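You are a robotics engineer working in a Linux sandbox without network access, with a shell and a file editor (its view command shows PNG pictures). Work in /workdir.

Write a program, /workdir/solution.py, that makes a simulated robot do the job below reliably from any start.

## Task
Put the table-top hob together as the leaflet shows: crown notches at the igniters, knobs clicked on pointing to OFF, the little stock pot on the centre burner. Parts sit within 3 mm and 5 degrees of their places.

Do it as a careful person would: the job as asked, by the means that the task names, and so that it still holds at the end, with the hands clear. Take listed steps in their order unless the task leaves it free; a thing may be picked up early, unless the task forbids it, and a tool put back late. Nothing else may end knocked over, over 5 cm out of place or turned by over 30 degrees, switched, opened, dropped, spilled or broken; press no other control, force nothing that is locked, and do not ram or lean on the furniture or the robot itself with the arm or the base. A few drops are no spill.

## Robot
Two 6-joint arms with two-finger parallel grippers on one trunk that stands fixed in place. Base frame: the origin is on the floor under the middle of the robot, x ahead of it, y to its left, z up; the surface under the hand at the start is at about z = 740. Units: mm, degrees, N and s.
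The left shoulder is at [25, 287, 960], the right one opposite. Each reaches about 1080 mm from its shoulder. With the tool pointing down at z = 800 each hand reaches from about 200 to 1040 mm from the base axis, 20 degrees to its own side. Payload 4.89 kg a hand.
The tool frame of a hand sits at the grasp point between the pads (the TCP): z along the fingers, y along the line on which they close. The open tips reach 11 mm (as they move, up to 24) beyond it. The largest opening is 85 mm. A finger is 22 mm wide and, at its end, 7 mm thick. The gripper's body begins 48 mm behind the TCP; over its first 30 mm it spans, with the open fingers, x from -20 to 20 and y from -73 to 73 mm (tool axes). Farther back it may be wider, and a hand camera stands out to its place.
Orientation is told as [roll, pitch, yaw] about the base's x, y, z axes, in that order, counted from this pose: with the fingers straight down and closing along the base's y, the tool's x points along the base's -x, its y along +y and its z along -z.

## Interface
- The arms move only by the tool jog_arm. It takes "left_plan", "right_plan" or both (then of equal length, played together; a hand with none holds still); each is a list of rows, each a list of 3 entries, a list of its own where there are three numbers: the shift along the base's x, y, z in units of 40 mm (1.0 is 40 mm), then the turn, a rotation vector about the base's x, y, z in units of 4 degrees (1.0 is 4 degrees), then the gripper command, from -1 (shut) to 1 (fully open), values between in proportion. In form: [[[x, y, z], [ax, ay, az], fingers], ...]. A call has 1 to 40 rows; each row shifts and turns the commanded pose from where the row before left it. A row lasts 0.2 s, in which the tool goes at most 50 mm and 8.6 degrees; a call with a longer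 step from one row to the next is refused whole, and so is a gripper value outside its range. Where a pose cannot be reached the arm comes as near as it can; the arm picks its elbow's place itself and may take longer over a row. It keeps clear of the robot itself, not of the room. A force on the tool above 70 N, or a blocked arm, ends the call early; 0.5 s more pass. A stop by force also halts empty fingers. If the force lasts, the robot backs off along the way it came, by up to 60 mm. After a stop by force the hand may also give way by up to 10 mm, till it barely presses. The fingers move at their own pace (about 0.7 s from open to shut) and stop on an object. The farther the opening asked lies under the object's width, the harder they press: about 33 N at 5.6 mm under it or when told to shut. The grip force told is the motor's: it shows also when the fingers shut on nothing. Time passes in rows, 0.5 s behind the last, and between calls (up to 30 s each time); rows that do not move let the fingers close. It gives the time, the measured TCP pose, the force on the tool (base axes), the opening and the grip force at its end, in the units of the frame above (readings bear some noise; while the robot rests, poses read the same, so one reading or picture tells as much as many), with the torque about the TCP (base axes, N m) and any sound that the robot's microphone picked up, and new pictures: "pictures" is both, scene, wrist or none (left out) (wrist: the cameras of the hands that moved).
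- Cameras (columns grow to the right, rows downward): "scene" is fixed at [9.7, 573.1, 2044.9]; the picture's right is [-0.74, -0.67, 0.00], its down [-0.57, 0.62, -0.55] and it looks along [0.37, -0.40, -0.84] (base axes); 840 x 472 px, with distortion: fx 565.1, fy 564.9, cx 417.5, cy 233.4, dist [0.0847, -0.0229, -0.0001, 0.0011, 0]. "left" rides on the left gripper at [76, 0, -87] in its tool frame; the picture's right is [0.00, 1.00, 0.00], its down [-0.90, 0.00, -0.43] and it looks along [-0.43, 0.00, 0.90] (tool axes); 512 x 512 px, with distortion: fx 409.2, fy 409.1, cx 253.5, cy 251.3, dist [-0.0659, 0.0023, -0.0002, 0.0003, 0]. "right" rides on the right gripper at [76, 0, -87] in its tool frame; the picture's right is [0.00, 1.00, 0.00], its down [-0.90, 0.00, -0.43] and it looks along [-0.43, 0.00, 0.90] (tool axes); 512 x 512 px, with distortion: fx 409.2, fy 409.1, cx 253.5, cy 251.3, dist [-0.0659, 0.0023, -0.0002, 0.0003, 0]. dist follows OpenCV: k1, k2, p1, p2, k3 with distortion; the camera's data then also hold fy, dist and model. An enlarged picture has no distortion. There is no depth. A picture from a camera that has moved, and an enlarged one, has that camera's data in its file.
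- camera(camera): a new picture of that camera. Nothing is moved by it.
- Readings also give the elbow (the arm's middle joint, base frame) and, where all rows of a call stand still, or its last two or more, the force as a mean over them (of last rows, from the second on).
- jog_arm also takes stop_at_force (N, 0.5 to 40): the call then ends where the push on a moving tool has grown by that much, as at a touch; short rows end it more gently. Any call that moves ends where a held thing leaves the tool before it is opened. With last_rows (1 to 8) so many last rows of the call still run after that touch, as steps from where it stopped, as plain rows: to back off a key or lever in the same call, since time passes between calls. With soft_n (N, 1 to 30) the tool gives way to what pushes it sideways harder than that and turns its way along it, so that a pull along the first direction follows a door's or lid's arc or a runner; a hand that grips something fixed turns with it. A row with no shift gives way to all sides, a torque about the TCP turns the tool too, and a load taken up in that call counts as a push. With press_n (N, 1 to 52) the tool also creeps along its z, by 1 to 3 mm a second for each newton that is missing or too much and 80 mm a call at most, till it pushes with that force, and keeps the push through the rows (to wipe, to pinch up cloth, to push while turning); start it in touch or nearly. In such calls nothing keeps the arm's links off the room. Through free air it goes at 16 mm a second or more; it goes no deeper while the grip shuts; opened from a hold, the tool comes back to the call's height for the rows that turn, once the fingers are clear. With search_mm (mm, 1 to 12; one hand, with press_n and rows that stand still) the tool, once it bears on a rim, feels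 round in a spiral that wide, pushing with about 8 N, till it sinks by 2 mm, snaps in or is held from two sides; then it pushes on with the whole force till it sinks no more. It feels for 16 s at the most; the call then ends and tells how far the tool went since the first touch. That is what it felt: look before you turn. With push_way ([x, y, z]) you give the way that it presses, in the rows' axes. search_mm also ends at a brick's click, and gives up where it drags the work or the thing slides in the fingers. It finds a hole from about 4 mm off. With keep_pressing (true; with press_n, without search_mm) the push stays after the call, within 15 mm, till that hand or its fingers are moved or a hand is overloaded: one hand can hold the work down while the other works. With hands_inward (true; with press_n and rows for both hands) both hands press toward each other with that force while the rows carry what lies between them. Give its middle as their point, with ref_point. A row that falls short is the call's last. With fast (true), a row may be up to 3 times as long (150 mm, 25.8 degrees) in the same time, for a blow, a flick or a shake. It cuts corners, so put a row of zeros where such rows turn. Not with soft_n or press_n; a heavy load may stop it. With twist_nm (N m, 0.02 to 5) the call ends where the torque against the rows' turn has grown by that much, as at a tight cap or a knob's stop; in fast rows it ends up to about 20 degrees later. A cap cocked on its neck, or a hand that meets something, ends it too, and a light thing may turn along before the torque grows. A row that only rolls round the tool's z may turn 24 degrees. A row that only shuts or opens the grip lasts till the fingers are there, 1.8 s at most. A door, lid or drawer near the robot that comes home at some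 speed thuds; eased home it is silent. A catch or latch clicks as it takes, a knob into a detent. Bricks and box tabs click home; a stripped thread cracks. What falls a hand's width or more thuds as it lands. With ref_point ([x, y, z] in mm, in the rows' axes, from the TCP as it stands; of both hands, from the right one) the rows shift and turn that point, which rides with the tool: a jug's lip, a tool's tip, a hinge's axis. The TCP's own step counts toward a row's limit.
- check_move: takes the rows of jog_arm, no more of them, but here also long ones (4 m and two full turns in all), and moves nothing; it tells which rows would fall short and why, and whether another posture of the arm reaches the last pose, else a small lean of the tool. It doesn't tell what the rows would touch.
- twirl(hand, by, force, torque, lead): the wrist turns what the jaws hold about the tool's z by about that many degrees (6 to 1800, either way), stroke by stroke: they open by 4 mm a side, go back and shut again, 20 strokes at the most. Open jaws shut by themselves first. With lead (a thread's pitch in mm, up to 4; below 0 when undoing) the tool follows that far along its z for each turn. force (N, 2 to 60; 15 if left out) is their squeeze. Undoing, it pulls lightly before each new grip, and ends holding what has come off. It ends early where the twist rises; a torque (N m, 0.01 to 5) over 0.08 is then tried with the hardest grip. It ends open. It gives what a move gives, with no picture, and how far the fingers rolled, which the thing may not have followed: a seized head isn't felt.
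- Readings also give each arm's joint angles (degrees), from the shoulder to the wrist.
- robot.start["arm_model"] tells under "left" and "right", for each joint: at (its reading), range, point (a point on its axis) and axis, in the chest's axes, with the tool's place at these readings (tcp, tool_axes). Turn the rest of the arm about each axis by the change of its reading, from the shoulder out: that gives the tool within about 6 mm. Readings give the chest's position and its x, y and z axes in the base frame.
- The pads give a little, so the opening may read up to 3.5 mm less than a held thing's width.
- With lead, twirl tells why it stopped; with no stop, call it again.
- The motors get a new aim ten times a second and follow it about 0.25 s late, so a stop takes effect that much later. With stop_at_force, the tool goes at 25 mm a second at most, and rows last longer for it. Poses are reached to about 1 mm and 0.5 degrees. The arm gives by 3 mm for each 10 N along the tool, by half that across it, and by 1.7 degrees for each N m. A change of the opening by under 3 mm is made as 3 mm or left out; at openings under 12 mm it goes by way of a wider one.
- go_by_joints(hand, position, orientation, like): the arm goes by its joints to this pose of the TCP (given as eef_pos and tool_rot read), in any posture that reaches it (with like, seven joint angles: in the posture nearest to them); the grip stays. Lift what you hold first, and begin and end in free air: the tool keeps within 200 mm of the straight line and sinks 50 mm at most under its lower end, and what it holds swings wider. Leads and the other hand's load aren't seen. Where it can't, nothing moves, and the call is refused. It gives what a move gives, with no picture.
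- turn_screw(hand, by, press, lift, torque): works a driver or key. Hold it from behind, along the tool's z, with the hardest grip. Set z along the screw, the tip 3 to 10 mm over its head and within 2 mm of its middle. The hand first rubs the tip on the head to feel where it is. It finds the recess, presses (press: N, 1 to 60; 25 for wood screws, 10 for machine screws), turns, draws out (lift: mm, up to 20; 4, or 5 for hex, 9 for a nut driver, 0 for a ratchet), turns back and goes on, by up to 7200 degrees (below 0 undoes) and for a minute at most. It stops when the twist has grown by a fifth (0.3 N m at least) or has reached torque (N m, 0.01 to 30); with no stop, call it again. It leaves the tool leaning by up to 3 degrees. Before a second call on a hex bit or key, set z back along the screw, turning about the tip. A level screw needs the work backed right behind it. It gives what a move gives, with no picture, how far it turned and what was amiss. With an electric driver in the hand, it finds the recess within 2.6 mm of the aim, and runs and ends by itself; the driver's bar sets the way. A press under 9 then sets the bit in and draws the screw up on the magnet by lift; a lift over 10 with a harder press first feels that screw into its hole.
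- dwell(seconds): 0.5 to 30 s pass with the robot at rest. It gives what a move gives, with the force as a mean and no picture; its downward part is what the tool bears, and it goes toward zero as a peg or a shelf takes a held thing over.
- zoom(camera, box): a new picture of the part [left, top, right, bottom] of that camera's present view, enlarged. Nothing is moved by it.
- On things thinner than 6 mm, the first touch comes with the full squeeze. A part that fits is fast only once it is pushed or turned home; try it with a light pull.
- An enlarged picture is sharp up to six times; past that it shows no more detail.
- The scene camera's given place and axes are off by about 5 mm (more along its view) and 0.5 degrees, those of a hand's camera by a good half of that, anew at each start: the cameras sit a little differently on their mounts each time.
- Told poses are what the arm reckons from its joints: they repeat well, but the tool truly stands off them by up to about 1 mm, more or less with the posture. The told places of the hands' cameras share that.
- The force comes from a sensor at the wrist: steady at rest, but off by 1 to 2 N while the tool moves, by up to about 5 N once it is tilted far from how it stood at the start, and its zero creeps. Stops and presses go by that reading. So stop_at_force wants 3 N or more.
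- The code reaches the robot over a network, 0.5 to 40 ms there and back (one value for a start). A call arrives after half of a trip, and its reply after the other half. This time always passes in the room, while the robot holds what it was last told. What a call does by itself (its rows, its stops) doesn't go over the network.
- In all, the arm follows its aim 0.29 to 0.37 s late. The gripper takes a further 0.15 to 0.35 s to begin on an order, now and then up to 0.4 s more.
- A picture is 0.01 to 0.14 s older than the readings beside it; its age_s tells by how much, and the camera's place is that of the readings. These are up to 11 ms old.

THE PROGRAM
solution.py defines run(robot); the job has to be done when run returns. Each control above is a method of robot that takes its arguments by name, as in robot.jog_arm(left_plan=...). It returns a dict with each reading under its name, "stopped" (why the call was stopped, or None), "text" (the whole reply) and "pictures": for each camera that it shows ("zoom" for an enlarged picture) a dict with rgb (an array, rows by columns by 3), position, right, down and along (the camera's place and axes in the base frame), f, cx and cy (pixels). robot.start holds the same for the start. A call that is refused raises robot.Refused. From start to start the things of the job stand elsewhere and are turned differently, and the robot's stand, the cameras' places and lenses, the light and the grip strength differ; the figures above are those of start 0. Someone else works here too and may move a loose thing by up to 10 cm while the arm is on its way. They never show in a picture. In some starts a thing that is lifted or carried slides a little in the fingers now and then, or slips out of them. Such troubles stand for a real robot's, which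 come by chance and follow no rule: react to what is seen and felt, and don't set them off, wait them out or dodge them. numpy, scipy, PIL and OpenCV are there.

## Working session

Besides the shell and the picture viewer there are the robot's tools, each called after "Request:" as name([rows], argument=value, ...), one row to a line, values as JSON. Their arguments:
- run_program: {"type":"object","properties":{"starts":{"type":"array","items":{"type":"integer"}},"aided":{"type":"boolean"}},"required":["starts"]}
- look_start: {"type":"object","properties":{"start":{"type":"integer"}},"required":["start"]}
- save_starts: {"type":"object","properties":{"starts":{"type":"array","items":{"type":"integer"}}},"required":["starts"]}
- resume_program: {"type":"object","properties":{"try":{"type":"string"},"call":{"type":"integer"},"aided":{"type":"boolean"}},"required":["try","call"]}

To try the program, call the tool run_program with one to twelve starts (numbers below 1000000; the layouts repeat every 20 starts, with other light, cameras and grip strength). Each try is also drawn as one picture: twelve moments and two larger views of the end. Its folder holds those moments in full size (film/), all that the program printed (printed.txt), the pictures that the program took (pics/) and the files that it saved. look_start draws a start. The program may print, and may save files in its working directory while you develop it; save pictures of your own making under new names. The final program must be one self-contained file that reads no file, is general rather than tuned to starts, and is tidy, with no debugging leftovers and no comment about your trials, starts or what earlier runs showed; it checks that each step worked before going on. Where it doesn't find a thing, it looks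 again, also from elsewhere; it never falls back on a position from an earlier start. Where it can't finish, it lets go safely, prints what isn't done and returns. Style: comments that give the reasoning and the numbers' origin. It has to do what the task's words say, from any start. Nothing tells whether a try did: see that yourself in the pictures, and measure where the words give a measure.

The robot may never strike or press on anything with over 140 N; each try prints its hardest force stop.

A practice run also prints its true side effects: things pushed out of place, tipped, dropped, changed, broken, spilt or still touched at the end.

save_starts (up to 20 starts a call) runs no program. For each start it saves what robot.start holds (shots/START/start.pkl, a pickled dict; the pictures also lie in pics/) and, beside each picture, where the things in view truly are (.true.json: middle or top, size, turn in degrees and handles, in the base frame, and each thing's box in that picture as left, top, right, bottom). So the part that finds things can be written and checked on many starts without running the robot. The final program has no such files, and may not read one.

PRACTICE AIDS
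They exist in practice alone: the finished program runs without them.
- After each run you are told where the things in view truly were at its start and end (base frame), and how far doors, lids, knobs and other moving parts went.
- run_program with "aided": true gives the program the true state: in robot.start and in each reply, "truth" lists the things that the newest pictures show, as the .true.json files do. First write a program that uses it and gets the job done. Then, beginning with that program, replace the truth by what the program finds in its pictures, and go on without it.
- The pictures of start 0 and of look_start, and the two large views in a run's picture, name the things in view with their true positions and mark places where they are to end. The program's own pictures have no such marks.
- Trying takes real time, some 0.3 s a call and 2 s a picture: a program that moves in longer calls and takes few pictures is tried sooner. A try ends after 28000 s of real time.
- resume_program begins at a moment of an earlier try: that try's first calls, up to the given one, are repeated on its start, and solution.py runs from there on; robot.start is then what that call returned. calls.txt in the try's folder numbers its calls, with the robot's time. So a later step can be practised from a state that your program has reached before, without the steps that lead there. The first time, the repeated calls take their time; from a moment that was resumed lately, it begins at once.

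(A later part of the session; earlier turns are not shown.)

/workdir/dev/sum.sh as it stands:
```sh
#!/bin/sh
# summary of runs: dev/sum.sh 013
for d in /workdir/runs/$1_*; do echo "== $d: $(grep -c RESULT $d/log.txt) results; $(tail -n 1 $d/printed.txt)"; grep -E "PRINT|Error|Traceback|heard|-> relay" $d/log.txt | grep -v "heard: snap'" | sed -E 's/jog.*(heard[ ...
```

```bash
cd /workdir && cat src/f_bench.py
```

```text
# ---------------------------------------------------------------- the bench

# Shares of a part's edges that have to show. Other things pass for up to 0.3 of a small part, and the
# hob's rails for 0.42 of a grate, so a find under SURE counts only when nothing better turns up.
SURE, LIKELY = 0.48, 0.35
STRAY = 100.0  # how far someone may move a loose thing
RELAYS = [pose((PANEL, side * PITCH / 2, 0)) for side in (1, -1)]  # bare panel between the spindles
# Middles of the patches of table that are searched, in the hob's frame, the likely ones first.
PATCHES = [(0, 400), (250, 400), (240, 100), (260, -300), (-20, -430),
           (0, 130), (0, -130), (0, 650), (300, 650), (300, -520), (-20, -600)]


class Thing:
    def __init__(self, kind, at, support, hob):
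        self.kind, self.at, self.support = kind, at, support
        self.hob = hob  # as the arm that measured the thing finds it
        self.doubted = False  # it may have moved: still an obstacle, but to be looked for again

    def middle(self):
        return apply(self.at, (0, 0, self.kind.shape.top / 2))

    def on_hob(self):
        return bool(self.at[2, 3] > TABLE + PLATE - 10)


def within_range(thing, points, margin):
    """Whether the thing could touch any of the points if it were moved."""
    shape, (x, y, z) = thing.kind.shape, thing.at[:3, 3]
    low = points[points[:, 2] < z + shape.top + margin]
    return (np.hypot(low[:, 0] - x, low[:, 1] - y) < shape.radius + STRAY).any()


class Bench:
    """Knows what is where, and takes the hands about without touching any of it."""

    def __init__(self, robot):
        self.arms = [Arm(robot, "left"), Arm(robot, "right")]
        self.seats = seats()
        self.hob_shape, self.leaflet = hob_shape(), leaflet_shape()
        self.hob = None
        self.things, self.trays = [], []
        self.mishaps = []  # which hand had trouble, and in what pose
        self.busy = None  # the arm that is out over the table

    def unfitted(self):
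        fitted = [seat.thing for seat in self.seats]
        return [thing for thing in self.things if thing not in fitted]

    def doubted(self):
        return [thing for thing in self.things if thing.doubted]

    def loose(self, kind):
        return [thing for thing in self.unfitted() if thing.kind is kind and not thing.doubted]

    def lacking(self, kind):
        return sum(seat.kind is kind and not seat.thing for seat in self.seats) - len(self.loose(kind))

    def gaps(self, points, but=(), most=30.0):
        """How far each point is from everything except the table."""
        shapes = [(self.hob_shape, self.hob), (self.leaflet, self.hob)]
        shapes += [(tray, np.eye(4)) for tray in self.trays]
        shapes += [(thing.kind.shape, thing.at) for thing in self.things if thing not in but]
        return np.min([shape.gaps(apply(inverse(where), points), most) for shape, where in shapes], 0)

    def ground(self, points):
        """The points of the table, the trays or the hob's plate that lie under these."""
        points = points * (1, 1, 0) + (0, 0, TABLE)
        for tray in self.trays:
            points[tray.gaps(points) < 0, 2] = TABLE + TRAY
        points[self.hob_shape.solids[0](apply(inverse(self.hob), points) * (1, 1, 0) - (0, 0, 1)), 2] = TABLE + PLATE
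        return points

    def places(self, centre, radius, step):
        """A grid of spots where a part may lie. The leaflet is left out: its drawings aren't parts."""
        places = self.ground(grid(span(radius, step), span(radius, step), [0]) + centre)
        x, y, _ = apply(inverse(self.hob), places).T
        return places[(x < 380) | (np.abs(y) > 250)]

    # ------------------------------------------------------------ getting about

    def lifted(self, arm, start, end, margin):
        """Both poses, raised till the hand and its load pass between them with margin mm to spare."""
        points = hand_points(round(max(arm.opening, arm.order)), 8)
        if arm.load:
            edges = arm.load.kind.shape.thinned(150).points
            points = np.vstack([points, apply(arm.held, edges), apply(arm.held, edges * (1, 1, 0))])
        far = np.linalg.norm((end - start)[:3, 3]) > 80
        # Loose things may have been moved. A load doesn't go high for the tall ones: it could fall.
        strays = [thing for thing in self.unfitted()
                  if far and thing is not arm.load and not (arm.load and thing.kind.large)]
        for level in min(start[2, 3], end[2, 3]) + np.arange(0, 300, 6):
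            ends = [shifted(where, (0, 0, max(0, level - where[2, 3]))) for where in (start, end)]
            swept = np.vstack([apply(where, points) for where in [ends[0]] + arm.steps(*ends, 15)])
            if swept[:, 2].min() > TABLE + margin and self.gaps(swept, [arm.load], margin).min() >= margin:
                topmost = not all(arm.reaches(shifted(where, (0, 0, 6)), 2) for where in ends)
                if topmost or not any(within_range(thing, swept, margin) for thing in strays):
                    break
        return ends

    def route(self, arm, target):
        """The corners of the way on which a small load is least over anything but flat ground.

        If it slips there, it lands upright and free. It goes up onto the hob only at the hob's side,
        and then along the panel, or before, over or behind the burners.
        """
        radius = arm.load.kind.shape.radius
        rim = Shape().circle(radius + 8, 7.5).points  # it drifts as it falls; the 6 mm rails hardly tip it
        start, end = arm.at @ arm.held, target @ arm.held
        (_, y0, z0), (x1, y1, z1) = apply(inverse(self.hob), [start[:3, 3], end[:3, 3]])
        turned = [hand @ arm.held for hand in arm.steps(arm.at, target, 15)]

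        def corner(x, y):
            point = apply(self.hob, (x, y, min(z0, z1)))
            near = min(turned, key=lambda where: np.linalg.norm(where[:3, 3] - point))
            return shifted(near, point - near[:3, 3])

        def risk(way):
            middles = np.vstack([np.linspace(a[:3, 3], b[:3, 3], round(apart(a, b) / 8), endpoint=False)
                                 for a, b in zip(way, way[1:])])
            rims = (self.ground(middles)[:, None] + rim).reshape(-1, 3)
            uneven = (self.gaps(rims, [arm.load], 1.0) < 0) | (rims[:, 2] - self.ground(rims)[:, 2] > 30)
            high_from_the_start = len(way) == 2 and abs(y0) > 250
            return len(middles) * (1 + high_from_the_start / 2) + 4 * uneven.reshape(len(middles), -1).any(1).sum()

        side = np.clip(y0, -270 - radius, 270 + radius)
        ways = [[start, corner(x, side), corner(x, y1), end] for x in (PANEL + 8, -95, x1, 80)]
        ways = [way for way in ways if all(arm.reaches(where @ inverse(arm.held), 4) for where in way[1:3])]
        return [where @ inverse(arm.held) for where in min(ways + [[start, end]], key=risk)]

    def travel(self, arm, target):
        """Up, across and down. A load is carried low and gently, in case it should slip."""
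        if self.busy not in (None, arm):
            self.park(self.busy)
        self.busy = arm
        margin, stride = (25, 45) if not arm.load else (12, 20 if arm.load.kind.large else 30)
        winding = arm.load and not arm.load.kind.large and apart(arm.at, target) > 80 and not toppled(arm.load.at)
        corners = self.route(arm, target) if winding else [arm.at, target]
        way = [where for leg in zip(corners, corners[1:]) for where in self.lifted(arm, *leg, margin)]
        arm.move(*way, stride=stride)
        if way[-1][2, 3] > target[2, 3] + 0.5:
            arm.move(target, stride=5, stop_at_force=10)  # by feel: something may have been moved there

    def park(self, arm):
        """Out to the arm's own side, 280 mm over the tallest thing and clear of the other's reach."""
        target = pose(arm.base + (260, 300 * arm.sign, 190), 30 * arm.sign)
        if self.hob is None:
            arm.move(target)
        else:
            self.travel(arm, target)
        self.busy = None

    def viewpoints(self, arm, point, distance):
        """One steep look at the point, and a second from at least 30 degrees off with a free view."""
        options = []
        for yaw, tilt in grid(np.arange(0, 360, 20), np.arange(10, 51, 5)):
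            where = viewpoint(point, distance, yaw, tilt)
            if arm.reaches(where, 25):
                options.append((tilt + 0.05 * abs(arm.posture(where)[1]), where))
        chosen = []
        for _, where in sorted(options, key=lambda option: option[0]):
            eye = where @ LENS
            if chosen and eye[:3, 2] @ (chosen[0] @ LENS)[:3, 2] > np.cos(np.radians(32)):
                continue
            sight = point + np.outer(np.linspace(0.25, 1, 20), eye[:3, 3] - point)
            if self.gaps(apply(where, hand_points(FULL, 8))).min() >= 30:
                chosen += [where] * bool(self.gaps(sight, self.doubted()).min() > 15)
            if len(chosen) == 2:
                return chosen
        return None

    def observer(self, point, distance, arm=None):
        """An arm that can see the point twice (the given one or else the nearer), and from where."""
        for choice in sorted(self.arms, key=lambda a: (a is not arm, np.linalg.norm(a.base - point))):
            looks = self.viewpoints(choice, point, distance)
            if looks:
                return choice, looks
        raise Hitch("no hand can look there")

    def look_from(self, arm, where):
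        arm.order = FULL
        self.travel(arm, where)

    # ------------------------------------------------------------ the hob and the cameras

    def find_hob(self):
        arm = self.arms[0]
        self.park(self.arms[1])
        # From 540 mm the camera takes in 600 mm of table; the first look is straight ahead.
        for x, y in ((600, 70), (600, -150), (600, 300), (800, 70), (450, 70)):
            middle = np.array([x, y, TABLE + PLATE])
            arm.move(viewpoint(middle, 540, 0, 15 if x < 700 else 30))
            view = arm.picture(middle, 999)
            poses = [pose(middle, yaw) for yaw in span(24, 3)]
            shifts = grid(span(250, 4), span(250, 4), [0])
            scores = scan(self.hob_shape, view, poses, shifts, 4, 100)
            turn, shift = np.unravel_index(scores.argmax(), scores.shape)
            where, support = fit(self.hob_shape, shifted(poses[turn], shifts[shift]), [view],
                                 (5, 5, 5, 0.3, 0.3, 2), 5)
            if support > 0.7:
                self.hob, self.busy = where, arm
                return
        raise Hitch("the hob is nowhere in sight")

    def calibrate(self, arm):
        """Finds how the camera really sits on the hand, from looks at the hob from all round."""
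        views = []
        # Turning round shows the camera's shift, and the looks at both ends show the hob's yaw.
        for y, yaw, tilt in ((-120, -25, 30), (0, -10, 45), (0, 55, 30), (140, 0, 10), (100, -85, 35),
                             (0, -140, 20)):
            point = apply(self.hob, (-50, y * arm.sign, 0))
            where = viewpoint(point, 330, yaw * arm.sign, tilt)
            if arm.reaches(where):
                self.look_from(arm, where)
                views.append(arm.picture(point, 150))
        mount_loose, hob = (3, 3, 3, 0.4, 0.4, 0.4), self.hob
        for reach in (5, 2):
            hob, support = fit(self.hob_shape, hob, views, (5, 5, 5, 0.2, 0.2, 1), reach, mount_loose)
        if support < 0.6:
            raise Hitch("the looks at the hob don't agree")
        # Pictures leave the height open by 2 mm, as much as the tips have to spare: so touch the panel.
        spot = hob @ RELAYS[arm.sign < 0] @ pose((0, 0, tip_depth(0)))
        arm.order = 0
        self.travel(arm, shifted(spot, (0, 0, 10)))
        if arm.feel(shifted(spot, (0, 0, -6)), stride=1.5, stop_at_force=3):
            hob = shifted(hob, (0, 0, np.clip(arm.at[2, 3] - spot[2, 3], -3, 3)))
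        arm.move(shifted(spot, (0, 0, 40)))
        arm.hob = self.hob = fit(self.hob_shape, hob, views, (2, 2, 0, 0.1, 0.1, 1), 2, mount_loose)[0]
        arm.mount = inverse(views[0].told) @ views[0].pose
        plate = apply(arm.hob, grid(span(90, 10), span(230, 10), [0]))
        arm.gains = STEEL / np.median(np.vstack([view.colours(plate) for view in views]), 0)

    # ------------------------------------------------------------ the parts

    def locate(self, arm, kind, rough, views, slack, lost=False):
        """A part's pose near the rough one, and its support. One that was lost may lie any way up."""
        if kind.large:
            where, support = refine(kind, rough, views, 3 * slack, leanings(0, 8 * lost, 4))
        else:
            rough = pose(rough[:3, 3], yaw_of(rough))
            where, support = refine(kind, rough, views, slack, leanings(0, 40 if lost else 30, 10))
        if lost and (kind.on_side or kind.on_head):
            leans = leanings(75, 135, 15) * bool(kind.on_side) + leanings(150, 180, 10) * bool(kind.on_head)
            where, support = max((where, support), refine(kind, rough, views, 2 * slack, leans),
                                 key=lambda option: evidence(kind, views, *option))
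        levels = [0, TRAY - PLATE, -PLATE] + [seat.at[2, 3] for seat in self.seats if seat.kind is kind]
        level = min(arm.hob[2, 3] + np.array(levels), key=lambda level: abs(level - where[2, 3]))
        if tilt_of(where) < 10 and abs(level - where[2, 3]) < 3:
            flat = pose((*where[:2, 3], level), yaw_of(where))
            flat = fit(kind.shape, flat, views, (1, 1, 0.3, 0, 0, bool(kind.period)))[0]
            # Two looks disagree by up to a millimetre, which can pass for a lean: so each is judged
            # by itself. And a part that does lean has its middle off the ground.
            singly = np.mean([fit(kind.shape, flat, [view], (1, 1, 0, 0, 0, 0), 1.0)[1] for view in views])
            if singly > 0.9 * support or where[2, 3] < level:
                return flat, max(support, singly * colour_match(kind, views, flat))
        points = apply(where, kind.fallen.points)
        depths = (self.ground(points) - points)[:, 2] + arm.hob[2, 3] - TABLE - PLATE
        if toppled(where) and abs(depths.max() + 1.3) < 3:  # it lies on its dome or ribs, just clear of its edges
            where = shifted(where, (0, 0, depths.max() + 1.3))
        return where, 0.0 if np.quantile(depths, 0.9) > 3 else support

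    def discounted(self, view):
        view.discount(self.hob_shape, self.hob)
        for thing in self.things:
            if not thing.doubted:
                view.discount(thing.kind.shape, thing.at)
        return view

    def survey(self, kinds, centre, radius, distance, spare):
        """What may be parts of these kinds round the centre, each measured in two close-ups.

        Of each kind it follows up spare guesses more than are lacking.
        """
        arm, looks = self.observer(centre, distance)
        self.look_from(arm, looks[0])
        wide = arm.picture(centre, 1.3 * radius)
        self.trays += felt_patches(wide)
        self.discounted(wide)
        guesses = []
        for kind in kinds:
            lost = next((thing for thing in self.doubted() if thing.kind is kind), None)
            step = 5 if kind.large else 2.5
            places = self.places(centre, radius, step)
            for thing in self.things:
                if not thing.doubted and (thing.kind is kind or not (lost or thing.kind.large)):
                    keep_off = 12 if kind.large else thing.kind.shape.radius
                    places = places[np.hypot(*(places - thing.at[:3, 3])[:, :2].T) > keep_off]
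            if lost:  # it may lie on top of something
                places = np.vstack([places + (0, 0, rise) for rise in (0, 15, 30, 45)])
            count = self.lacking(kind) + spare + 2 * bool(lost)
            guesses += [(kind, where, bool(lost)) for where in candidates(kind, wide, places, step, count, lost)]
        if not guesses:
            return []
        firsts = [arm.close_up(kind, where) for kind, where, _ in guesses]
        self.look_from(arm, looks[1])
        found = []
        for (kind, where, lost), first in zip(guesses, firsts):
            views = [self.discounted(view) for view in (first, arm.close_up(kind, where))]
            options = [self.locate(arm, kind, rough, views, 5, lost)
                       for rough in ([where, at_depth(kind, where, views)] if lost else [where])]
            found.append(Thing(kind, *max(options, key=lambda option: evidence(kind, views, *option)), arm.hob))
        return found

    def accept(self, found, least):
        """Takes in the best finds; each replaces the nearest doubted part of its kind."""
        for new in sorted(found, key=lambda thing: -thing.support):
            if new.support > least and self.lacking(new.kind) > 0 and not self.taken(new):
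                doubted = [old for old in self.doubted() if old.kind is new.kind]
                if doubted:
                    self.things.remove(min(doubted, key=lambda old: apart(old.at, new.at)))
                self.things.append(new)

    def taken(self, new):
        """Whether a known part already stands where this one seems to be."""
        return any(apart(new.at, old.at) < 0.8 * (new.kind.shape.radius + old.kind.shape.radius) / 2
                   and abs(old.at[2, 3] - new.at[2, 3]) < (12 if old.kind is new.kind else 4)
                   for old in self.things if not old.doubted and old.kind.large == new.kind.large)

    def search(self, kinds):
        """Round the places where parts were last known, then patch by patch, till these kinds are all found."""
        patches = [(apply(self.hob, (x, y, TRAY - PLATE * (x > 120 or abs(y) > 250))), 220) for x, y in PATCHES]
        found = []
        for distance, spare in ((420, 0), (340, 2)):
            near = [(thing.middle(), 1.5 * STRAY) for thing in self.doubted() if thing.kind in kinds]
            for centre, radius in near + patches:
                lacking = [kind for kind in dict.fromkeys(kinds) if self.lacking(kind) > 0]
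                if not lacking:
                    return
                with contextlib.suppress(Hitch):
                    found += self.survey(lacking, centre, radius, distance, spare)
                self.accept(found, SURE)
            self.accept(found, LIKELY)

    def measure(self, arm, thing):
        """The pose of a part that was just put down, from two looks."""
        kind = thing.kind
        arm, looks = self.observer(thing.middle(), 380 if kind.large else 260, arm)
        views = []
        for where in looks:
            self.look_from(arm, where)
            views.append(arm.close_up(kind, thing.at))
        thing.at, thing.support = self.locate(arm, kind, thing.at, views, 4)
        thing.hob = arm.hob
```

```bash
cd /workdir && cat src/g_work.py
```

```text
# ---------------------------------------------------------------- planning a grip

ROOM = 11.0  # how much wider than a part the fingers come down over it
SLACK = 5.0  # and how much they open to let it go
CANT = 7.0  # the pot's lip stands out 4 mm, so a pad that lies on lip and wall over 32 mm leans by this
SNAP = 1.4  # how far a knob goes down as it clicks
APPROACH = pose((0, 0, 60))  # from here the camera takes a last look at a part
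STEEPEST = 70.0  # the hand's greatest lean; past it the forearm would come near the table
TRIES = 10  # goes at one seat
HOVER = 28.0  # height over its seat from which a part is lined up


Plan = collections.namedtuple("Plan", "merit arm thing width grip seat turn")


def grip_pose(kind, width, spot, yaw, lean):
    """The hand in the part's frame. Leaning lowers a corner of the pads, so the tips go up."""
    rise = 8 * abs(np.sin(np.radians(lean)))
    cant = -CANT * np.sign(spot[1]) if kind is POT else 0
    return pose(yaw=yaw) @ pose(np.add(spot, (0, 0, rise)), 0, lean, cant) @ pose((0, 0, tip_depth(width)))


def hover_pose(kind, hand):
    """Over the seat and a little beyond it, so that the camera sees it past the part."""
    beyond = 0 if kind.large else 11 if kind in (BEZEL, KNOB) else kind.shape.radius  # the panel is narrow
    return shifted(hand, pose(yaw=yaw_of(hand))[:3, 0] * beyond + (0, 0, HOVER))


def rate(bench, arm, thing, hand, width, opening):
    """How well the hand gets at the thing from that pose, with the fingers opening mm wider; or None."""
    way = [hand, shifted(hand, (0, 0, 130 if thing.kind is POT else 80)), shifted(hand @ APPROACH, (0, 0, 20))]
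    if not all(arm.reaches(where, 25 if toppled(thing.at) else 8) for where in way):
        return None
    cloud = apply(hand, np.vstack([hand_points(round(width + extra), 3) for extra in (0, opening)]))
    gap = bench.gaps(cloud, [thing], 1.0).min()
    if gap <= -1 or cloud[:, 2].min() < TABLE - 0.5:
        return None
    # The tips always end close over something, so room at the sides is judged 6 mm higher.
    room = bench.gaps(cloud + (0, 0, 6), [thing], 6.0).min()
    troubles = sum(1 + 2 * (abs(wrap(yaw_of(hand) - yaw_of(old))) < 25)
                   for which, old in bench.mishaps if which is arm and apart(hand, old) < 60)
    return 4 * gap + room - abs(arm.posture(hand)[1]) / 90 - troubles


def rate_grips(bench, arm, thing, where, hold, lean, opening):
    """The grips with which this arm gets at the thing if it stands there: (spot, yaw, merit, hand)."""
    grips = []
    for spot, yaw in itertools.product(hold.spots, hold.yaws):
        hand = where @ grip_pose(thing.kind, hold.width, spot, yaw, lean)
        if opening == ROOM or arm.reaches(hover_pose(thing.kind, hand)):
            grips.append((spot, yaw, rate(bench, arm, thing, hand, hold.width, opening), hand))
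    return [grip for grip in grips if grip[2] is not None]


def plans(bench, things, seat, lean):
    """Every way to bring one of the things to the seat in one go."""
    kind = seat.kind
    for arm, hold in itertools.product(bench.arms, kind.holds):
        puts = rate_grips(bench, arm, things[0], arm.hob @ seat.at, hold, lean, SLACK)
        for thing in things if puts else ():
            for spot, yaw, merit, hand in rate_grips(bench, arm, thing, thing.at, hold, lean, ROOM):
                # The camera should see a crown's notch.
                merit -= 2 * np.cos(np.radians(yaw)) * (kind.period == 360) + abs(lean) / 4 + hold.cost
                grip = grip_pose(kind, hold.width, spot, yaw, lean)
                for put_spot, put_yaw, put_merit, put in puts:
                    if put_spot == spot and (put_yaw - yaw) % (kind.period or 1) == 0:
                        yield Plan(merit + put_merit - abs(arm.spin(hand, put)) / 90,
                                   arm, thing, hold.width, grip, seat, put_yaw - yaw)


def relay_seats(bench, thing):
    """The free spots on the panel where a small part can wait for a new grip."""
    rim = Shape().circle(thing.kind.shape.radius, 5).points
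    return [Seat("relay", thing.kind, spot) for spot in RELAYS
            if not thing.kind.large and bench.gaps(apply(bench.hob @ spot, rim), [thing]).min() > 2]


def choose_plan(bench, things, seat):
    """An upright hand if it reaches; else a small lean, a change of hands, a greater lean, or None."""
    waiting = any(apart(things[0].at, bench.hob @ spot) < 10 for spot in RELAYS)
    relays = [] if waiting else relay_seats(bench, things[0])
    for targets, leans in (([seat], [0]), ([seat], [-10, 10]), (relays, [0]), (relays, [-10, 10, -20, 20]),
                           ([seat] + relays, [-20, 20, -30, 30])):
        options = [plan for target in targets for lean in leans for plan in plans(bench, things, target, lean)]
        if options:
            return max(options, key=lambda plan: plan.merit)
    return None


def free_spots(bench, thing):
    """A few spots on the felt with room for the part to fall over, the roomiest and nearest first."""
    spots = bench.ground(grid(span(800, 25), span(800, 25), [0]) + thing.at[:3, 3])
    spots = spots[spots[:, 2] == TABLE + TRAY]
    around = grid(span(60, 10), span(60, 10), [7])
    points = (spots[:, None] + around).reshape(-1, 3)
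    free = (bench.gaps(points, [thing], 6.0) > 5) & (bench.ground(points)[:, 2] == TABLE + TRAY)
    room = np.where(free.reshape(-1, len(around)), 70, np.hypot(*around[:, :2].T)).min(1)
    merits = np.where(room > thing.kind.shape.radius + 10,
                      room - np.linalg.norm(spots - thing.at[:3, 3], axis=1) / 10, -np.inf)
    chosen = []
    while len(chosen) < 4 and np.isfinite(merits).any():
        chosen.append(spots[merits.argmax()])
        merits[np.linalg.norm(spots - chosen[-1], axis=1) < 60] = -np.inf
    return chosen


def tippings(bench, arm, thing, hold, lean, tilts, spots):
    """Ways to take a fallen part with the hand at this lean to its axis, and set it down at one of the tilts."""
    tilts = [tilt for tilt in tilts if abs(abs(lean) - tilt) < STEEPEST]
    # The pads' leading corner reaches 4.2 mm past the spot of the hold, along the part's axis.
    sin, cos = np.sin(np.radians(lean)).round(3), np.cos(np.radians(lean))
    inset = 4.2 / (abs(sin) + abs(cos))
    corner = pose(((inset - 11) * np.sign(sin * cos), 0, tip_depth(hold.width) - inset))
    picks = []
    for spot, yaw in itertools.product(hold.spots, hold.yaws) if tilts else ():
        hand = thing.at @ pose(yaw=yaw) @ pose(spot, 0, lean) @ corner
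        if tilt_of(hand) < STEEPEST and abs(hand[2, 1]) < 0.14:  # it turns about a level closing line
            picks.append((rate(bench, arm, thing, hand, hold.width, ROOM), yaw, hand))
    picks = [pick for pick in picks if pick[0] is not None]
    if not picks:
        return
    merit, yaw, hand = max(picks, key=lambda pick: pick[0])
    grip = inverse(thing.at) @ hand
    for spot, tilt, heading in itertools.product(spots, tilts, range(0, 360, 45)):
        turned = pose(yaw=heading, pitch=-np.copysign(tilt, lean)) @ pose(yaw=-yaw)
        points = apply(turned, thing.kind.fallen.points)
        end = shifted(turned, spot - (*points.mean(0)[:2], points[:, 2].min()))
        put_merit = rate(bench, arm, thing, end @ grip, hold.width, SLACK)
        if put_merit is not None:
            cost = apart(thing.at, end) / 25 + abs(arm.spin(hand, end @ grip)) / 90
            cost += max(tilt_of(hand), tilt_of(end @ grip)) / 4 + tilt / 5
            yield Plan(merit + put_merit - cost, arm, thing, hold.width, grip,
                       Seat("felt", thing.kind, inverse(arm.hob) @ end), 0)


def choose_tipping(bench, thing):
    """A plan in which the hand leans one way to take a fallen part and the other way to set it down.

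    Over flat ground that makes 105 degrees or so. It stands up a part that lies on its side, and takes
    one that is upside down past its balance (at 85 degrees or so), so that it falls upright. From the
    hob, or where else the hand has no room to lean, the part is first only moved into the open.
    """
    kind, now = thing.kind, tilt_of(thing.at)
    hold, tilts = (kind.on_side, (0, 12, 24)) if kind.on_side and now < 140 else (kind.on_head, (60, 72, 78))
    spots = free_spots(bench, thing)
    elsewhere = [spot for spot in spots if np.linalg.norm(spot - thing.middle()) > 50]
    for ends, places, step in [(tilts, spots, 4), ([now], elsewhere, 12)][thing.on_hob():] if hold else ():
        options = [plan for arm in bench.arms for lean in span(180, step)
                   for plan in tippings(bench, arm, thing, hold, lean, ends, places)]
        if options:
            return max(options, key=lambda plan: plan.merit)
    return None


# ---------------------------------------------------------------- picking and placing


def take(bench, plan):
    arm, thing, kind = plan.arm, plan.thing, plan.thing.kind
    arm.order = plan.width + ROOM
    bench.travel(arm, thing.at @ plan.grip @ APPROACH)
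    if not toppled(thing.at):  # for those the hand leans too far to see well
        view = arm.close_up(kind, thing.at)
        where, support = fit(kind.shape, thing.at, [view], (2, 2, 0.2, 0.2, 0.2, 1.5 * bool(kind.period)), 2.5)
        if support < LIKELY or colour_share(kind, view, where) < 0.4:
            raise Hitch("it isn't where it was")
        thing.at = where
    hand = thing.at @ plan.grip
    # Two stages: the second makes up for what the first was off by.
    arm.move(hand @ pose((0, 0, 14)), stride=5, stop_at_force=6)
    arm.feel(hand, stride=4, stop_at_force=6)
    if arm.miss(hand) > 2.5:
        raise Hitch("the fingers met something")
    arm.grip(0)
    arm.load, arm.width, arm.held, arm.origin = thing, plan.width, inverse(arm.at) @ thing.at, arm.at
    if abs(arm.opening - plan.width) > 3:
        let_go(arm)
        raise Hitch("the grip isn't of the right width")


def holding(arm):
    return arm.load is not None and arm.opening > max(0.8, arm.width - 6)


def look_at_load(arm):
    """Finds how the part sits in the fingers now: it may have sagged or slid."""
    if not holding(arm):
        raise Hitch("it slipped out")
    kind, expected = arm.load.kind, arm.at @ arm.held
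    view = arm.close_up(kind, expected)
    tips = arm.at @ pose((0, 0, 5 - tip_depth(arm.width)))
    turns = grid(span(8, 2), span(16, 2), [0]) if kind.large else grid(span(5, 5), span(20, 5), [0])
    poses = [tips @ nudge(np.r_[0, 0, 0, turn]) @ inverse(tips) @ expected for turn in turns]
    shifts = grid(span(8, 1), [0], span(6, 1)) @ arm.at[:3, :3].T
    scores = scan(kind.shape, view, poses, shifts, 1.5)
    turn, shift = np.unravel_index(scores.argmax(), scores.shape)
    # One picture hardly tells a small part's lean from a shift, so it counts only if it shows plainly.
    kept, slid = (fit(kind.shape, start, [view], (1, 1, 0.7, lean, lean, 1.5 * bool(kind.period)))
                  for start, lean in ((expected, 1.5 * kind.large), (shifted(poses[turn], shifts[shift]), 1.5)))
    where, support = slid if slid[1] > kept[1] + 0.06 else kept
    if support < LIKELY:
        raise Hitch("it can't be made out in the fingers")
    if kind is POT:
        # No handle shows, but a pot that has gone sideways has swung about the fingers.
        (x0, y0, _), (x1, y1, _) = (apply(inverse(at), tips[:3, 3]) for at in (expected, where))
        where = where @ pose(yaw=np.degrees(np.arctan2(y1, x1) - np.arctan2(y0, x0)))
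    arm.held = inverse(arm.at) @ where


def sight_seat(arm, seat):
    """The seat's pose as this same camera sees it now, so that its errors cancel with the load's."""
    where = arm.hob @ seat.at
    if seat.landmark is None:
        return where
    shape = Shape().add(seat.landmark).add(arm.load.kind.shape, inverse(where) @ arm.at @ arm.held, edges=False)
    view = arm.picture(where[:3, 3], max(55, 1.2 * np.abs(seat.landmark.points).max()))
    seen, support = fit(shape, where, [view], (1.5, 1.5, 0.1, 0, 0, 0), 2.0)
    if support < LIKELY:
        raise Hitch("its seat doesn't look right")
    return seen


def put(bench, arm, seat, turn):
    def hand_for(where):
        return where @ pose(yaw=turn) @ inverse(arm.held)

    def depth():
        return seat.kind.shape.top - apply(inverse(arm.held), (0, 0, -tip_depth(arm.width)))[2]

    taken = depth()
    arm.move(shifted(arm.at, (0, 0, 30)), stride=8)
    look_at_load(arm)
    if depth() < 0.55 * taken:
        raise Hitch("it hangs by its edge")
    hover = hover_pose(seat.kind, hand_for(arm.hob @ seat.at))
    bench.travel(arm, bench.lifted(arm, hover, hover, 8)[0])
    look_at_load(arm)
    hand = hand_for(sight_seat(arm, seat))
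    fingers = apply(hand, hand_points(round(arm.width), 3))
    if not arm.reaches(hand, 0) or bench.gaps(fingers, [arm.load], 1.0).min() < -2.5:
        raise Hitch("it has slid too far in the fingers")
    bench.travel(arm, shifted(hand, (0, 0, HOVER)))
    for height in (19, 12):
        arm.move(shifted(hand, (0, 0, height)), stride=5, stop_at_force=6)
    sink(arm, seat, hand)
    let_go(arm)


def sink(arm, seat, hand):
    """Lowers the part till its seat bears it."""
    kind = seat.kind
    clicks = kind is KNOB and seat.landmark is not None
    goal = (hand @ arm.held)[2, 3] + SNAP * clicks

    def proud():
        if not holding(arm):
            raise Hitch("it slipped out")
        return (arm.at @ arm.held)[2, 3] - goal

    arm.feel(shifted(hand, (0, 0, -3)), stride=2, stop_at_force=7 if kind is POT else 4)  # it weighs 7 N
    if proud() > 1.2:
        # It stands on a lead-in: push a little harder, and give way sideways.
        arm.rise(-3 - proud(), stride=1.5, stop_at_force=10, soft_n=2)
    if proud() > 2.5:
        look_at_load(arm)  # it may be home after all, having slid down in the fingers
    if proud() > 2.5 and not kind.large:
        arm.jog([STILL] * 3, press_n=10, search_mm=4, push_way=[0, 0, -1])
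    for aside in ((2, 0), (-2, 0), (0, 2), (0, -2)) if kind in (CENTRE_GRATE, SIDE_GRATE) else ():
        if proud() > 2.5:  # a foot is on a rail; the pocket has 1.5 mm of play
            arm.feel(shifted(hand, (*aside, 12)), stride=3)
            arm.feel(shifted(hand, (*aside, -3)), stride=2, stop_at_force=4)
    if proud() > 2.5:
        raise Hitch("it doesn't sink into its seat")
    if clicks:
        # A push fit takes 30 N at most, for which the arm gives 9 mm. It lets go again at over 15 N.
        arm.rise(-18, stride=1.5, stop_at_force=30)
        if not arm.rise(24, stride=1, stop_at_force=4) or proud() > 2:
            raise Hitch("it hasn't clicked on")


def tip_over(bench, arm, seat):
    """Turns a fallen part over in the air and lets it go where it touches down."""
    hand = arm.hob @ seat.at @ inverse(arm.held)
    bench.travel(arm, shifted(hand, (0, 0, 15)))
    arm.feel(shifted(hand, (0, 0, -4)), stride=2, stop_at_force=4)
    arm.load.doubted = True  # it settles as it will
    let_go(arm)


def let_go(arm):
    arm.load.at, arm.load = arm.at @ arm.held, None
    arm.grip(arm.opening + SLACK + 1)
    arm.move(arm.at @ pose((0, 0, 45)), stride=10)


def set_down(bench, arm, grip):
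    """Puts the load on a free spot of the panel or back where it came from, whichever is nearer."""
    hands = [arm.origin]
    for seat in relay_seats(bench, arm.load):
        for yaw in range(0, 360, 15):
            hand = arm.hob @ seat.at @ pose(yaw=yaw) @ grip
            fingers = apply(hand, hand_points(round(arm.width + SLACK), 3))
            if arm.reaches(hand) and bench.gaps(fingers + (0, 0, 2), [arm.load]).min() > 1:
                hands.append(hand)
    hand = min(hands, key=lambda hand: arm.miss(hand) + abs(arm.spin(arm.at, hand)))
    if apart(arm.at, hand) > 5:
        arm.rise(HOVER, stride=5, stop_at_force=30)
    bench.travel(arm, shifted(hand, (0, 0, HOVER)))
    arm.feel(hand, stride=3, stop_at_force=4)
    let_go(arm)


def recover(bench, plan):
    """Leaves the hand empty and clear, and the part to be looked for again."""
    arm = plan.arm
    bench.mishaps += [(arm, arm.at), (arm, plan.thing.at @ plan.grip)]
    plan.thing.doubted = True
    with contextlib.suppress(Hitch):
        if holding(arm):
            set_down(bench, arm, plan.grip)
    with contextlib.suppress(Hitch):
        if holding(arm):
            arm.rise(-150, stride=4, stop_at_force=4)
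        if arm.load:
            let_go(arm)
        else:
            arm.move(arm.at @ pose((0, 0, 45)), stride=10)


def fault(thing, seat):
    """What is wrong with the way the part sits, or None. The limits are a little under the task's.

    Nothing centres the pot, so there the limit also leaves a millimetre for the error in measuring.
    """
    off = inverse(thing.hob @ seat.at) @ thing.at
    if np.hypot(*off[:2, 3]) > (2.0 if seat.kind is POT else 2.7) or abs(off[2, 3]) > 2:
        return "it sits off its place"
    if tilt_of(off) > 4.5 or abs(wrap(yaw_of(off), seat.kind.period or 1)) > 3.5:
        return "it sits askew"
    return None


def bring(bench, seat):
    """Takes a part to its seat, or to the panel on its way there."""
    things = bench.loose(seat.kind)
    for thing in things:
        if seat.kind is not KNOB and not fault(thing, seat):  # it fell into place; a knob needs its push
            seat.thing = thing
            return
    # One that has fallen over or is already on the hob goes first, since it may be in the way.
    first = [thing for thing in things if toppled(thing.at) or thing.on_hob()]
    for group in filter(None, [[thing] for thing in first] + [[thing for thing in things if thing not in first]]):
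        plan = choose_tipping(bench, group[0]) if toppled(group[0].at) else choose_plan(bench, group, seat)
        if plan:
            break
    else:
        for thing in things:
            thing.doubted = True  # it may have been measured badly
        raise Hitch("there is no way to grip it")
    arm, thing = plan.arm, plan.thing
    try:
        take(bench, plan)
        if toppled(thing.at):
            tip_over(bench, arm, plan.seat)
            return
        put(bench, arm, plan.seat, plan.turn)
        bench.measure(arm, thing)
        if thing.support < LIKELY:
            raise Hitch("it isn't where it was put")
    except Hitch:
        recover(bench, plan)
        raise
    if plan.seat is seat:
        problem = fault(thing, seat)
        if problem:
            raise Hitch(problem)
        seat.thing = thing


def assemble(bench):
    bench.find_hob()
    for arm in bench.arms:
        bench.calibrate(arm)
    bench.search([seat.kind for seat in bench.seats])
    for seat in bench.seats:
        tries = 0
        while not seat.thing:
            tries += 1
            if tries > TRIES:
                return  # what follows would stand on it or come out of order
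            bench.search([seat.kind])
            if not bench.loose(seat.kind):
                raise Hitch(f"{seat.name}: it is nowhere to be seen")
            try:
                bring(bench, seat)
            except Hitch as hitch:
                print(f"{seat.name}: {hitch}")


def run(robot):
    bench = Bench(robot)
    try:
        assemble(bench)
    except Hitch as hitch:
        print(hitch)
    with contextlib.suppress(Hitch):
        bench.park(bench.busy or bench.arms[0])
    left = [seat.name for seat in bench.seats if not seat.thing]
    print("Not done: " + ", ".join(left) if left else "The hob is put together.")
```

```bash
cd /workdir && cat dev/lg.sh; sh dev/sum.sh 027 | cut -c1-150 | head -170; for d in runs/027_*; do echo $d $(grep -c INJECTED $d/log.txt); done
```

```text
#!/bin/sh
sed -E 's/,? ?"?.?stopped in row[^]]*\]/ STOP]/; s/stop_at_force/saf/' "$@" | cut -c1-175
== /workdir/runs/027_start60: 20 results; t 1510 cpu 289
[240 372s] PRINT small crown: injected: the held thing left the tool
[307 514s] PRINT inner cover: injected: the held thing left the tool
[355 612s] PRINT small cover: injected: the held thing left the tool
[487 914s] PRINT left bezel: injected: the held thing left the tool
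[508 956s] PRINT left bezel: injected: the held thing left the tool
[596 1141s] PRINT left knob: injected: the held thing left the tool
[694 1380s] PRINT pot: injected: the held thing left the tool
[723 1510s] PRINT The hob is put together.
== /workdir/runs/027_start62: 20 results; t 1583 cpu 229
[199 286s] PRINT big crown: stopped in row 6 (left hand): the held thing left the tool; the commanded pose is now the measured one
[226 354s] PRINT big crown: stopped in row 6 (left hand): the held thing left the tool; the commanded pose is now the measured one
[301 536s] PRINT medium crown: stopped in row 21 (right hand): the held thing left the tool; the commanded pose is now the measured one
[430 845s] PRINT small cover: injected: the held thing left the tool
[449 887s] PRINT small cover: injected: the held thing left the tool
[582 1191s] PRINT middle bezel: stopped in row 8 (right hand): the held thing left the tool; the commanded pose is now the measured one
[625 1288s] PRINT right bezel: injected: the held thing left the tool
[747 1583s] PRINT The hob is put together.
== /workdir/runs/027_start63: 18 results; t 1479 cpu 196
[201 315s] PRINT big crown: injected: the held thing left the tool
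[238 400s] PRINT inner crown: injected: the held thing left the tool
[250 419s] PRINT inner crown: it isn't where it was
[303 542s] PLAN small crown -> relay right [  22.82 -426.45  -55.3 ] y69.9 t0.2 grip [ 0.    0.   33.47] y-120.0 t0.0 turn 0 merit 18.0 cpu 3.6
[376 708s] PRINT inner cover: injected: the held thing left the tool
[427 811s] PLAN small cover -> relay right [ 108.06 -331.86  -53.97] y0.2 t0.2 grip [ 0.    0.   23.28] y15.0 t0.0 turn 15 merit 19.3 cpu 8.0
[702 1479s] PRINT The hob is put together.
== /workdir/runs/027_start65: 18 results; t 1480 cpu 267
[169 228s] PRINT big crown: injected: the held thing left the tool
[232 367s] PRINT medium crown: injected: the held thing left the tool
[270 459s] PRINT small crown: stopped in row 27 (right hand): the held thing left the tool; the commanded pose is now the measured one
[371 671s] PRINT small cover: stopped in row 7 (right hand): the held thing left the tool; the commanded pose is now the measured one
[434 799s] PRINT middle grate: stopped in row 3 (right hand): the held thing left the tool; the commanded pose is now the measured one
[453 852s] PRINT middle grate: stopped in row 8 (right hand): the held thing left the tool; the commanded pose is now the measured one
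[494 959s] PRINT right grate: stopped in row 7 (left hand): the held thing left the tool; the commanded pose is now the measured one
[537 1068s] PRINT left bezel: stopped in row 6 (right hand): the held thing left the tool; the commanded pose is now the measured one
[563 1124s] PRINT left bezel: injected: the held thing left the tool
[583 1167s] PRINT middle bezel: stopped in row 6 (left hand): the held thing left the tool; the commanded pose is now the measured one
[726 1480s] PRINT The hob is put together.
== /workdir/runs/027_start66: 19 results; t 3288 cpu 1403
[221 380s] PLAN small crown -> relay right [  22.76 -426.62  -54.23] y69.8 t0.1 grip [ 0.    0.   33.47] y-120.0 t0.0 turn 0 merit 18.0 cpu 2.6
[325 619s] PLAN small cover -> relay right [ 107.83 -332.22  -53.97] y0.1 t0.1 grip [ 0.    0.   23.28] y15.0 t0.0 turn 0 merit 19.7 cpu 6.0
[337 656s] PRINT small cover: injected: the held thing left the tool
[358 702s] PRINT small cover: injected: the held thing left the tool
[423 834s] PRINT middle grate: it can't be made out in the fingers
[492 1111s] PRINT middle grate: it hangs by its edge
[561 1382s] PRINT middle grate: stopped in row 4 (right hand): the held thing left the tool; the commanded pose is now the measured one
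[630 1648s] PRINT middle grate: stopped in row 4 (right hand): the held thing left the tool; the commanded pose is now the measured one
[699 1916s] PRINT middle grate: it hangs by its edge
[770 2184s] PRINT middle grate: it can't be made out in the fingers
[839 2445s] PRINT middle grate: stopped in row 4 (right hand): the held thing left the tool; the commanded pose is now the measured one
[915 2704s] PRINT middle grate: injected: the held thing left the tool
[958 2821s] PRINT left bezel: the grip isn't of the right width
[1006 2932s] PRINT middle bezel: injected: the held thing left the tool
[1049 3028s] PRINT left knob: injected: the held thing left the tool
[1147 3288s] PRINT The hob is put together.
== /workdir/runs/027_start67: 18 results; t 1706 cpu 322
[220 343s] PRINT inner crown: injected: the held thing left the tool
[275 456s] PRINT inner crown: injected: the held thing left the tool
[377 677s] PRINT inner cover: injected: the held thing left the tool
[398 716s] PRINT inner cover: injected: the held thing left the tool
[419 761s] PRINT inner cover: stopped in row 4 (left hand): the held thing left the tool; the commanded pose is now the measured one
[483 901s] PRINT small cover: injected: the held thing left the tool
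[502 943s] PRINT small cover: injected: the held thing left the tool
[665 1303s] PRINT right bezel: injected: the held thing left the tool
[687 1346s] PRINT left knob: injected: the held thing left the tool
[778 1578s] PRINT pot: injected: the held thing left the tool
[807 1706s] PRINT The hob is put together.
== /workdir/runs/027_start69: 18 results; t 1125 cpu 137
[566 1125s] PRINT The hob is put together.
== /workdir/runs/027_start70: 18 results; t 1348 cpu 213
[171 226s] PRINT big crown: injected: the held thing left the tool
[191 269s] PRINT big crown: injected: the held thing left the tool
[315 547s] PRINT medium cover: injected: the held thing left the tool
[336 587s] PRINT medium cover: injected: the held thing left the tool
[521 996s] PRINT right bezel: the grip isn't of the right width
[547 1044s] PRINT right bezel: injected: the held thing left the tool
[591 1141s] PRINT middle knob: injected: the held thing left the tool
[667 1348s] PRINT The hob is put together.
== /workdir/runs/027_start72: 17 results; t 1976 cpu 721
[210 311s] PRINT big crown: injected: the held thing left the tool
[223 341s] PRINT inner crown: the grip isn't of the right width
[241 374s] PRINT inner crown: injected: the held thing left the tool
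[380 669s] PLAN small cover -> relay right [ -43.57 -536.41  -63.28] y0.1 t0.1 grip [ 0.    0.   23.28] y0.0 t0.0 turn 15 merit 19.5 cpu 6.9
[640 1264s] PRINT pot: injected: the held thing left the tool
[652 1340s] PRINT pot: it isn't where it was
[664 1420s] PRINT pot: it isn't where it was
[677 1500s] PRINT pot: stopped in row 9 (right hand): the force on the tool changed by as much as was asked; the commanded pose now lies on the row's 
[690 1578s] PRINT pot: stopped in row 8 (right hand): the force on the tool changed by as much as was asked; the commanded pose now lies on the row's 
[702 1657s] PRINT pot: it isn't where it was
[714 1733s] PRINT pot: it isn't where it was
[727 1815s] PRINT pot: stopped in row 8 (right hand): the force on the tool changed by as much as was asked; the commanded pose now lies on the row's 
[740 1894s] PRINT pot: stopped in row 9 (right hand): the force on the tool changed by as much as was asked; the commanded pose now lies on the row's 
[752 1972s] PRINT pot: it isn't where it was
[753 1976s] PRINT Not done: pot
== /workdir/runs/027_start73: 19 results; t 3897 cpu 1934
[345 620s] PRINT left grate: injected: the held thing left the tool
[461 904s] PRINT middle bezel: injected: the held thing left the tool
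[482 948s] PRINT middle bezel: injected: the held thing left the tool
[504 992s] PRINT middle bezel: injected: the held thing left the tool
[547 1082s] PRINT right bezel: injected: the held thing left the tool
[615 1223s] PRINT middle knob: injected: the held thing left the tool
[635 1290s] PRINT middle knob: injected: the held thing left the tool
[688 1530s] PRINT middle knob: the fingers met something
[704 1595s] PRINT middle knob: the fingers met something
[719 1654s] PRINT middle knob: the fingers met something
[733 1711s] PRINT middle knob: the fingers met something
[765 1808s] PRINT right knob: there is no way to grip it
[821 2067s] PRINT right knob: the grip isn't of the right width
[869 2247s] PRINT right knob: there is no way to grip it
[916 2460s] PRINT right knob: there is no way to grip it
[1028 2916s] PRINT right knob: there is no way to grip it
[1071 3076s] PRINT right knob: there is no way to grip it
[1125 3323s] PRINT right knob: the grip isn't of the right width
[1179 3539s] PRINT right knob: the grip isn't of the right width
[1207 3629s] PRINT right knob: there is no way to grip it
[1261 3892s] PRINT right knob: the grip isn't of the right width
[1262 3897s] PRINT Not done: right knob, pot
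== /workdir/runs/027_start74: 18 results; t 1311 cpu 182
[236 382s] PRINT small crown: injected: the held thing left the tool
[254 421s] PRINT small crown: the grip isn't of the right width
[429 818s] PRINT right grate: injected: the held thing left the tool
[472 930s] PRINT left bezel: injected: the held thing left the tool
[638 1311s] PRINT The hob is put together.
== /workdir/runs/027_start75: 13 results; t 2136 cpu 506
[315 544s] PRINT inner cover: injected: the held thing left the tool
[337 589s] PRINT medium cover: injected: the held thing left the tool
[472 904s] PRINT left bezel: injected: the held thing left the tool
[493 952s] PRINT left bezel: injected: the held thing left the tool
[547 1063s] PLAN right bezel -> relay left [-136.48 -277.02  -56.77] y-1.6 t20.8 grip [-0.   -7.42 24.33] y-90.0 t20.0 turn 0 merit 4.4 cpu 36.9
[552 1110s] PRINT right bezel: it isn't where it was
[667 1285s] PLAN right bezel -> relay right [-136.58 -276.58  -56.37] y-0.9 t19.2 grip [-0.   -7.42 24.33] y90.0 t20.0 turn -45 merit 5.3 cpu 41.0
[671 1329s] PRINT right bezel: it isn't where it was
[790 1527s] PRINT right bezel: it isn't where it was
[1169 2127s] PRINT right bezel: it is nowhere to be seen
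[1170 2136s] PRINT Not done: right bezel, left knob, middle knob, right knob, pot
runs/027_start60 7
runs/027_start62 3
runs/027_start63 3
runs/027_start65 3
runs/027_start66 5
runs/027_start67 9
runs/027_start69 0
runs/027_start70 6
runs/027_start72 3
runs/027_start73 7
runs/027_start74 3
runs/027_start75 4
```

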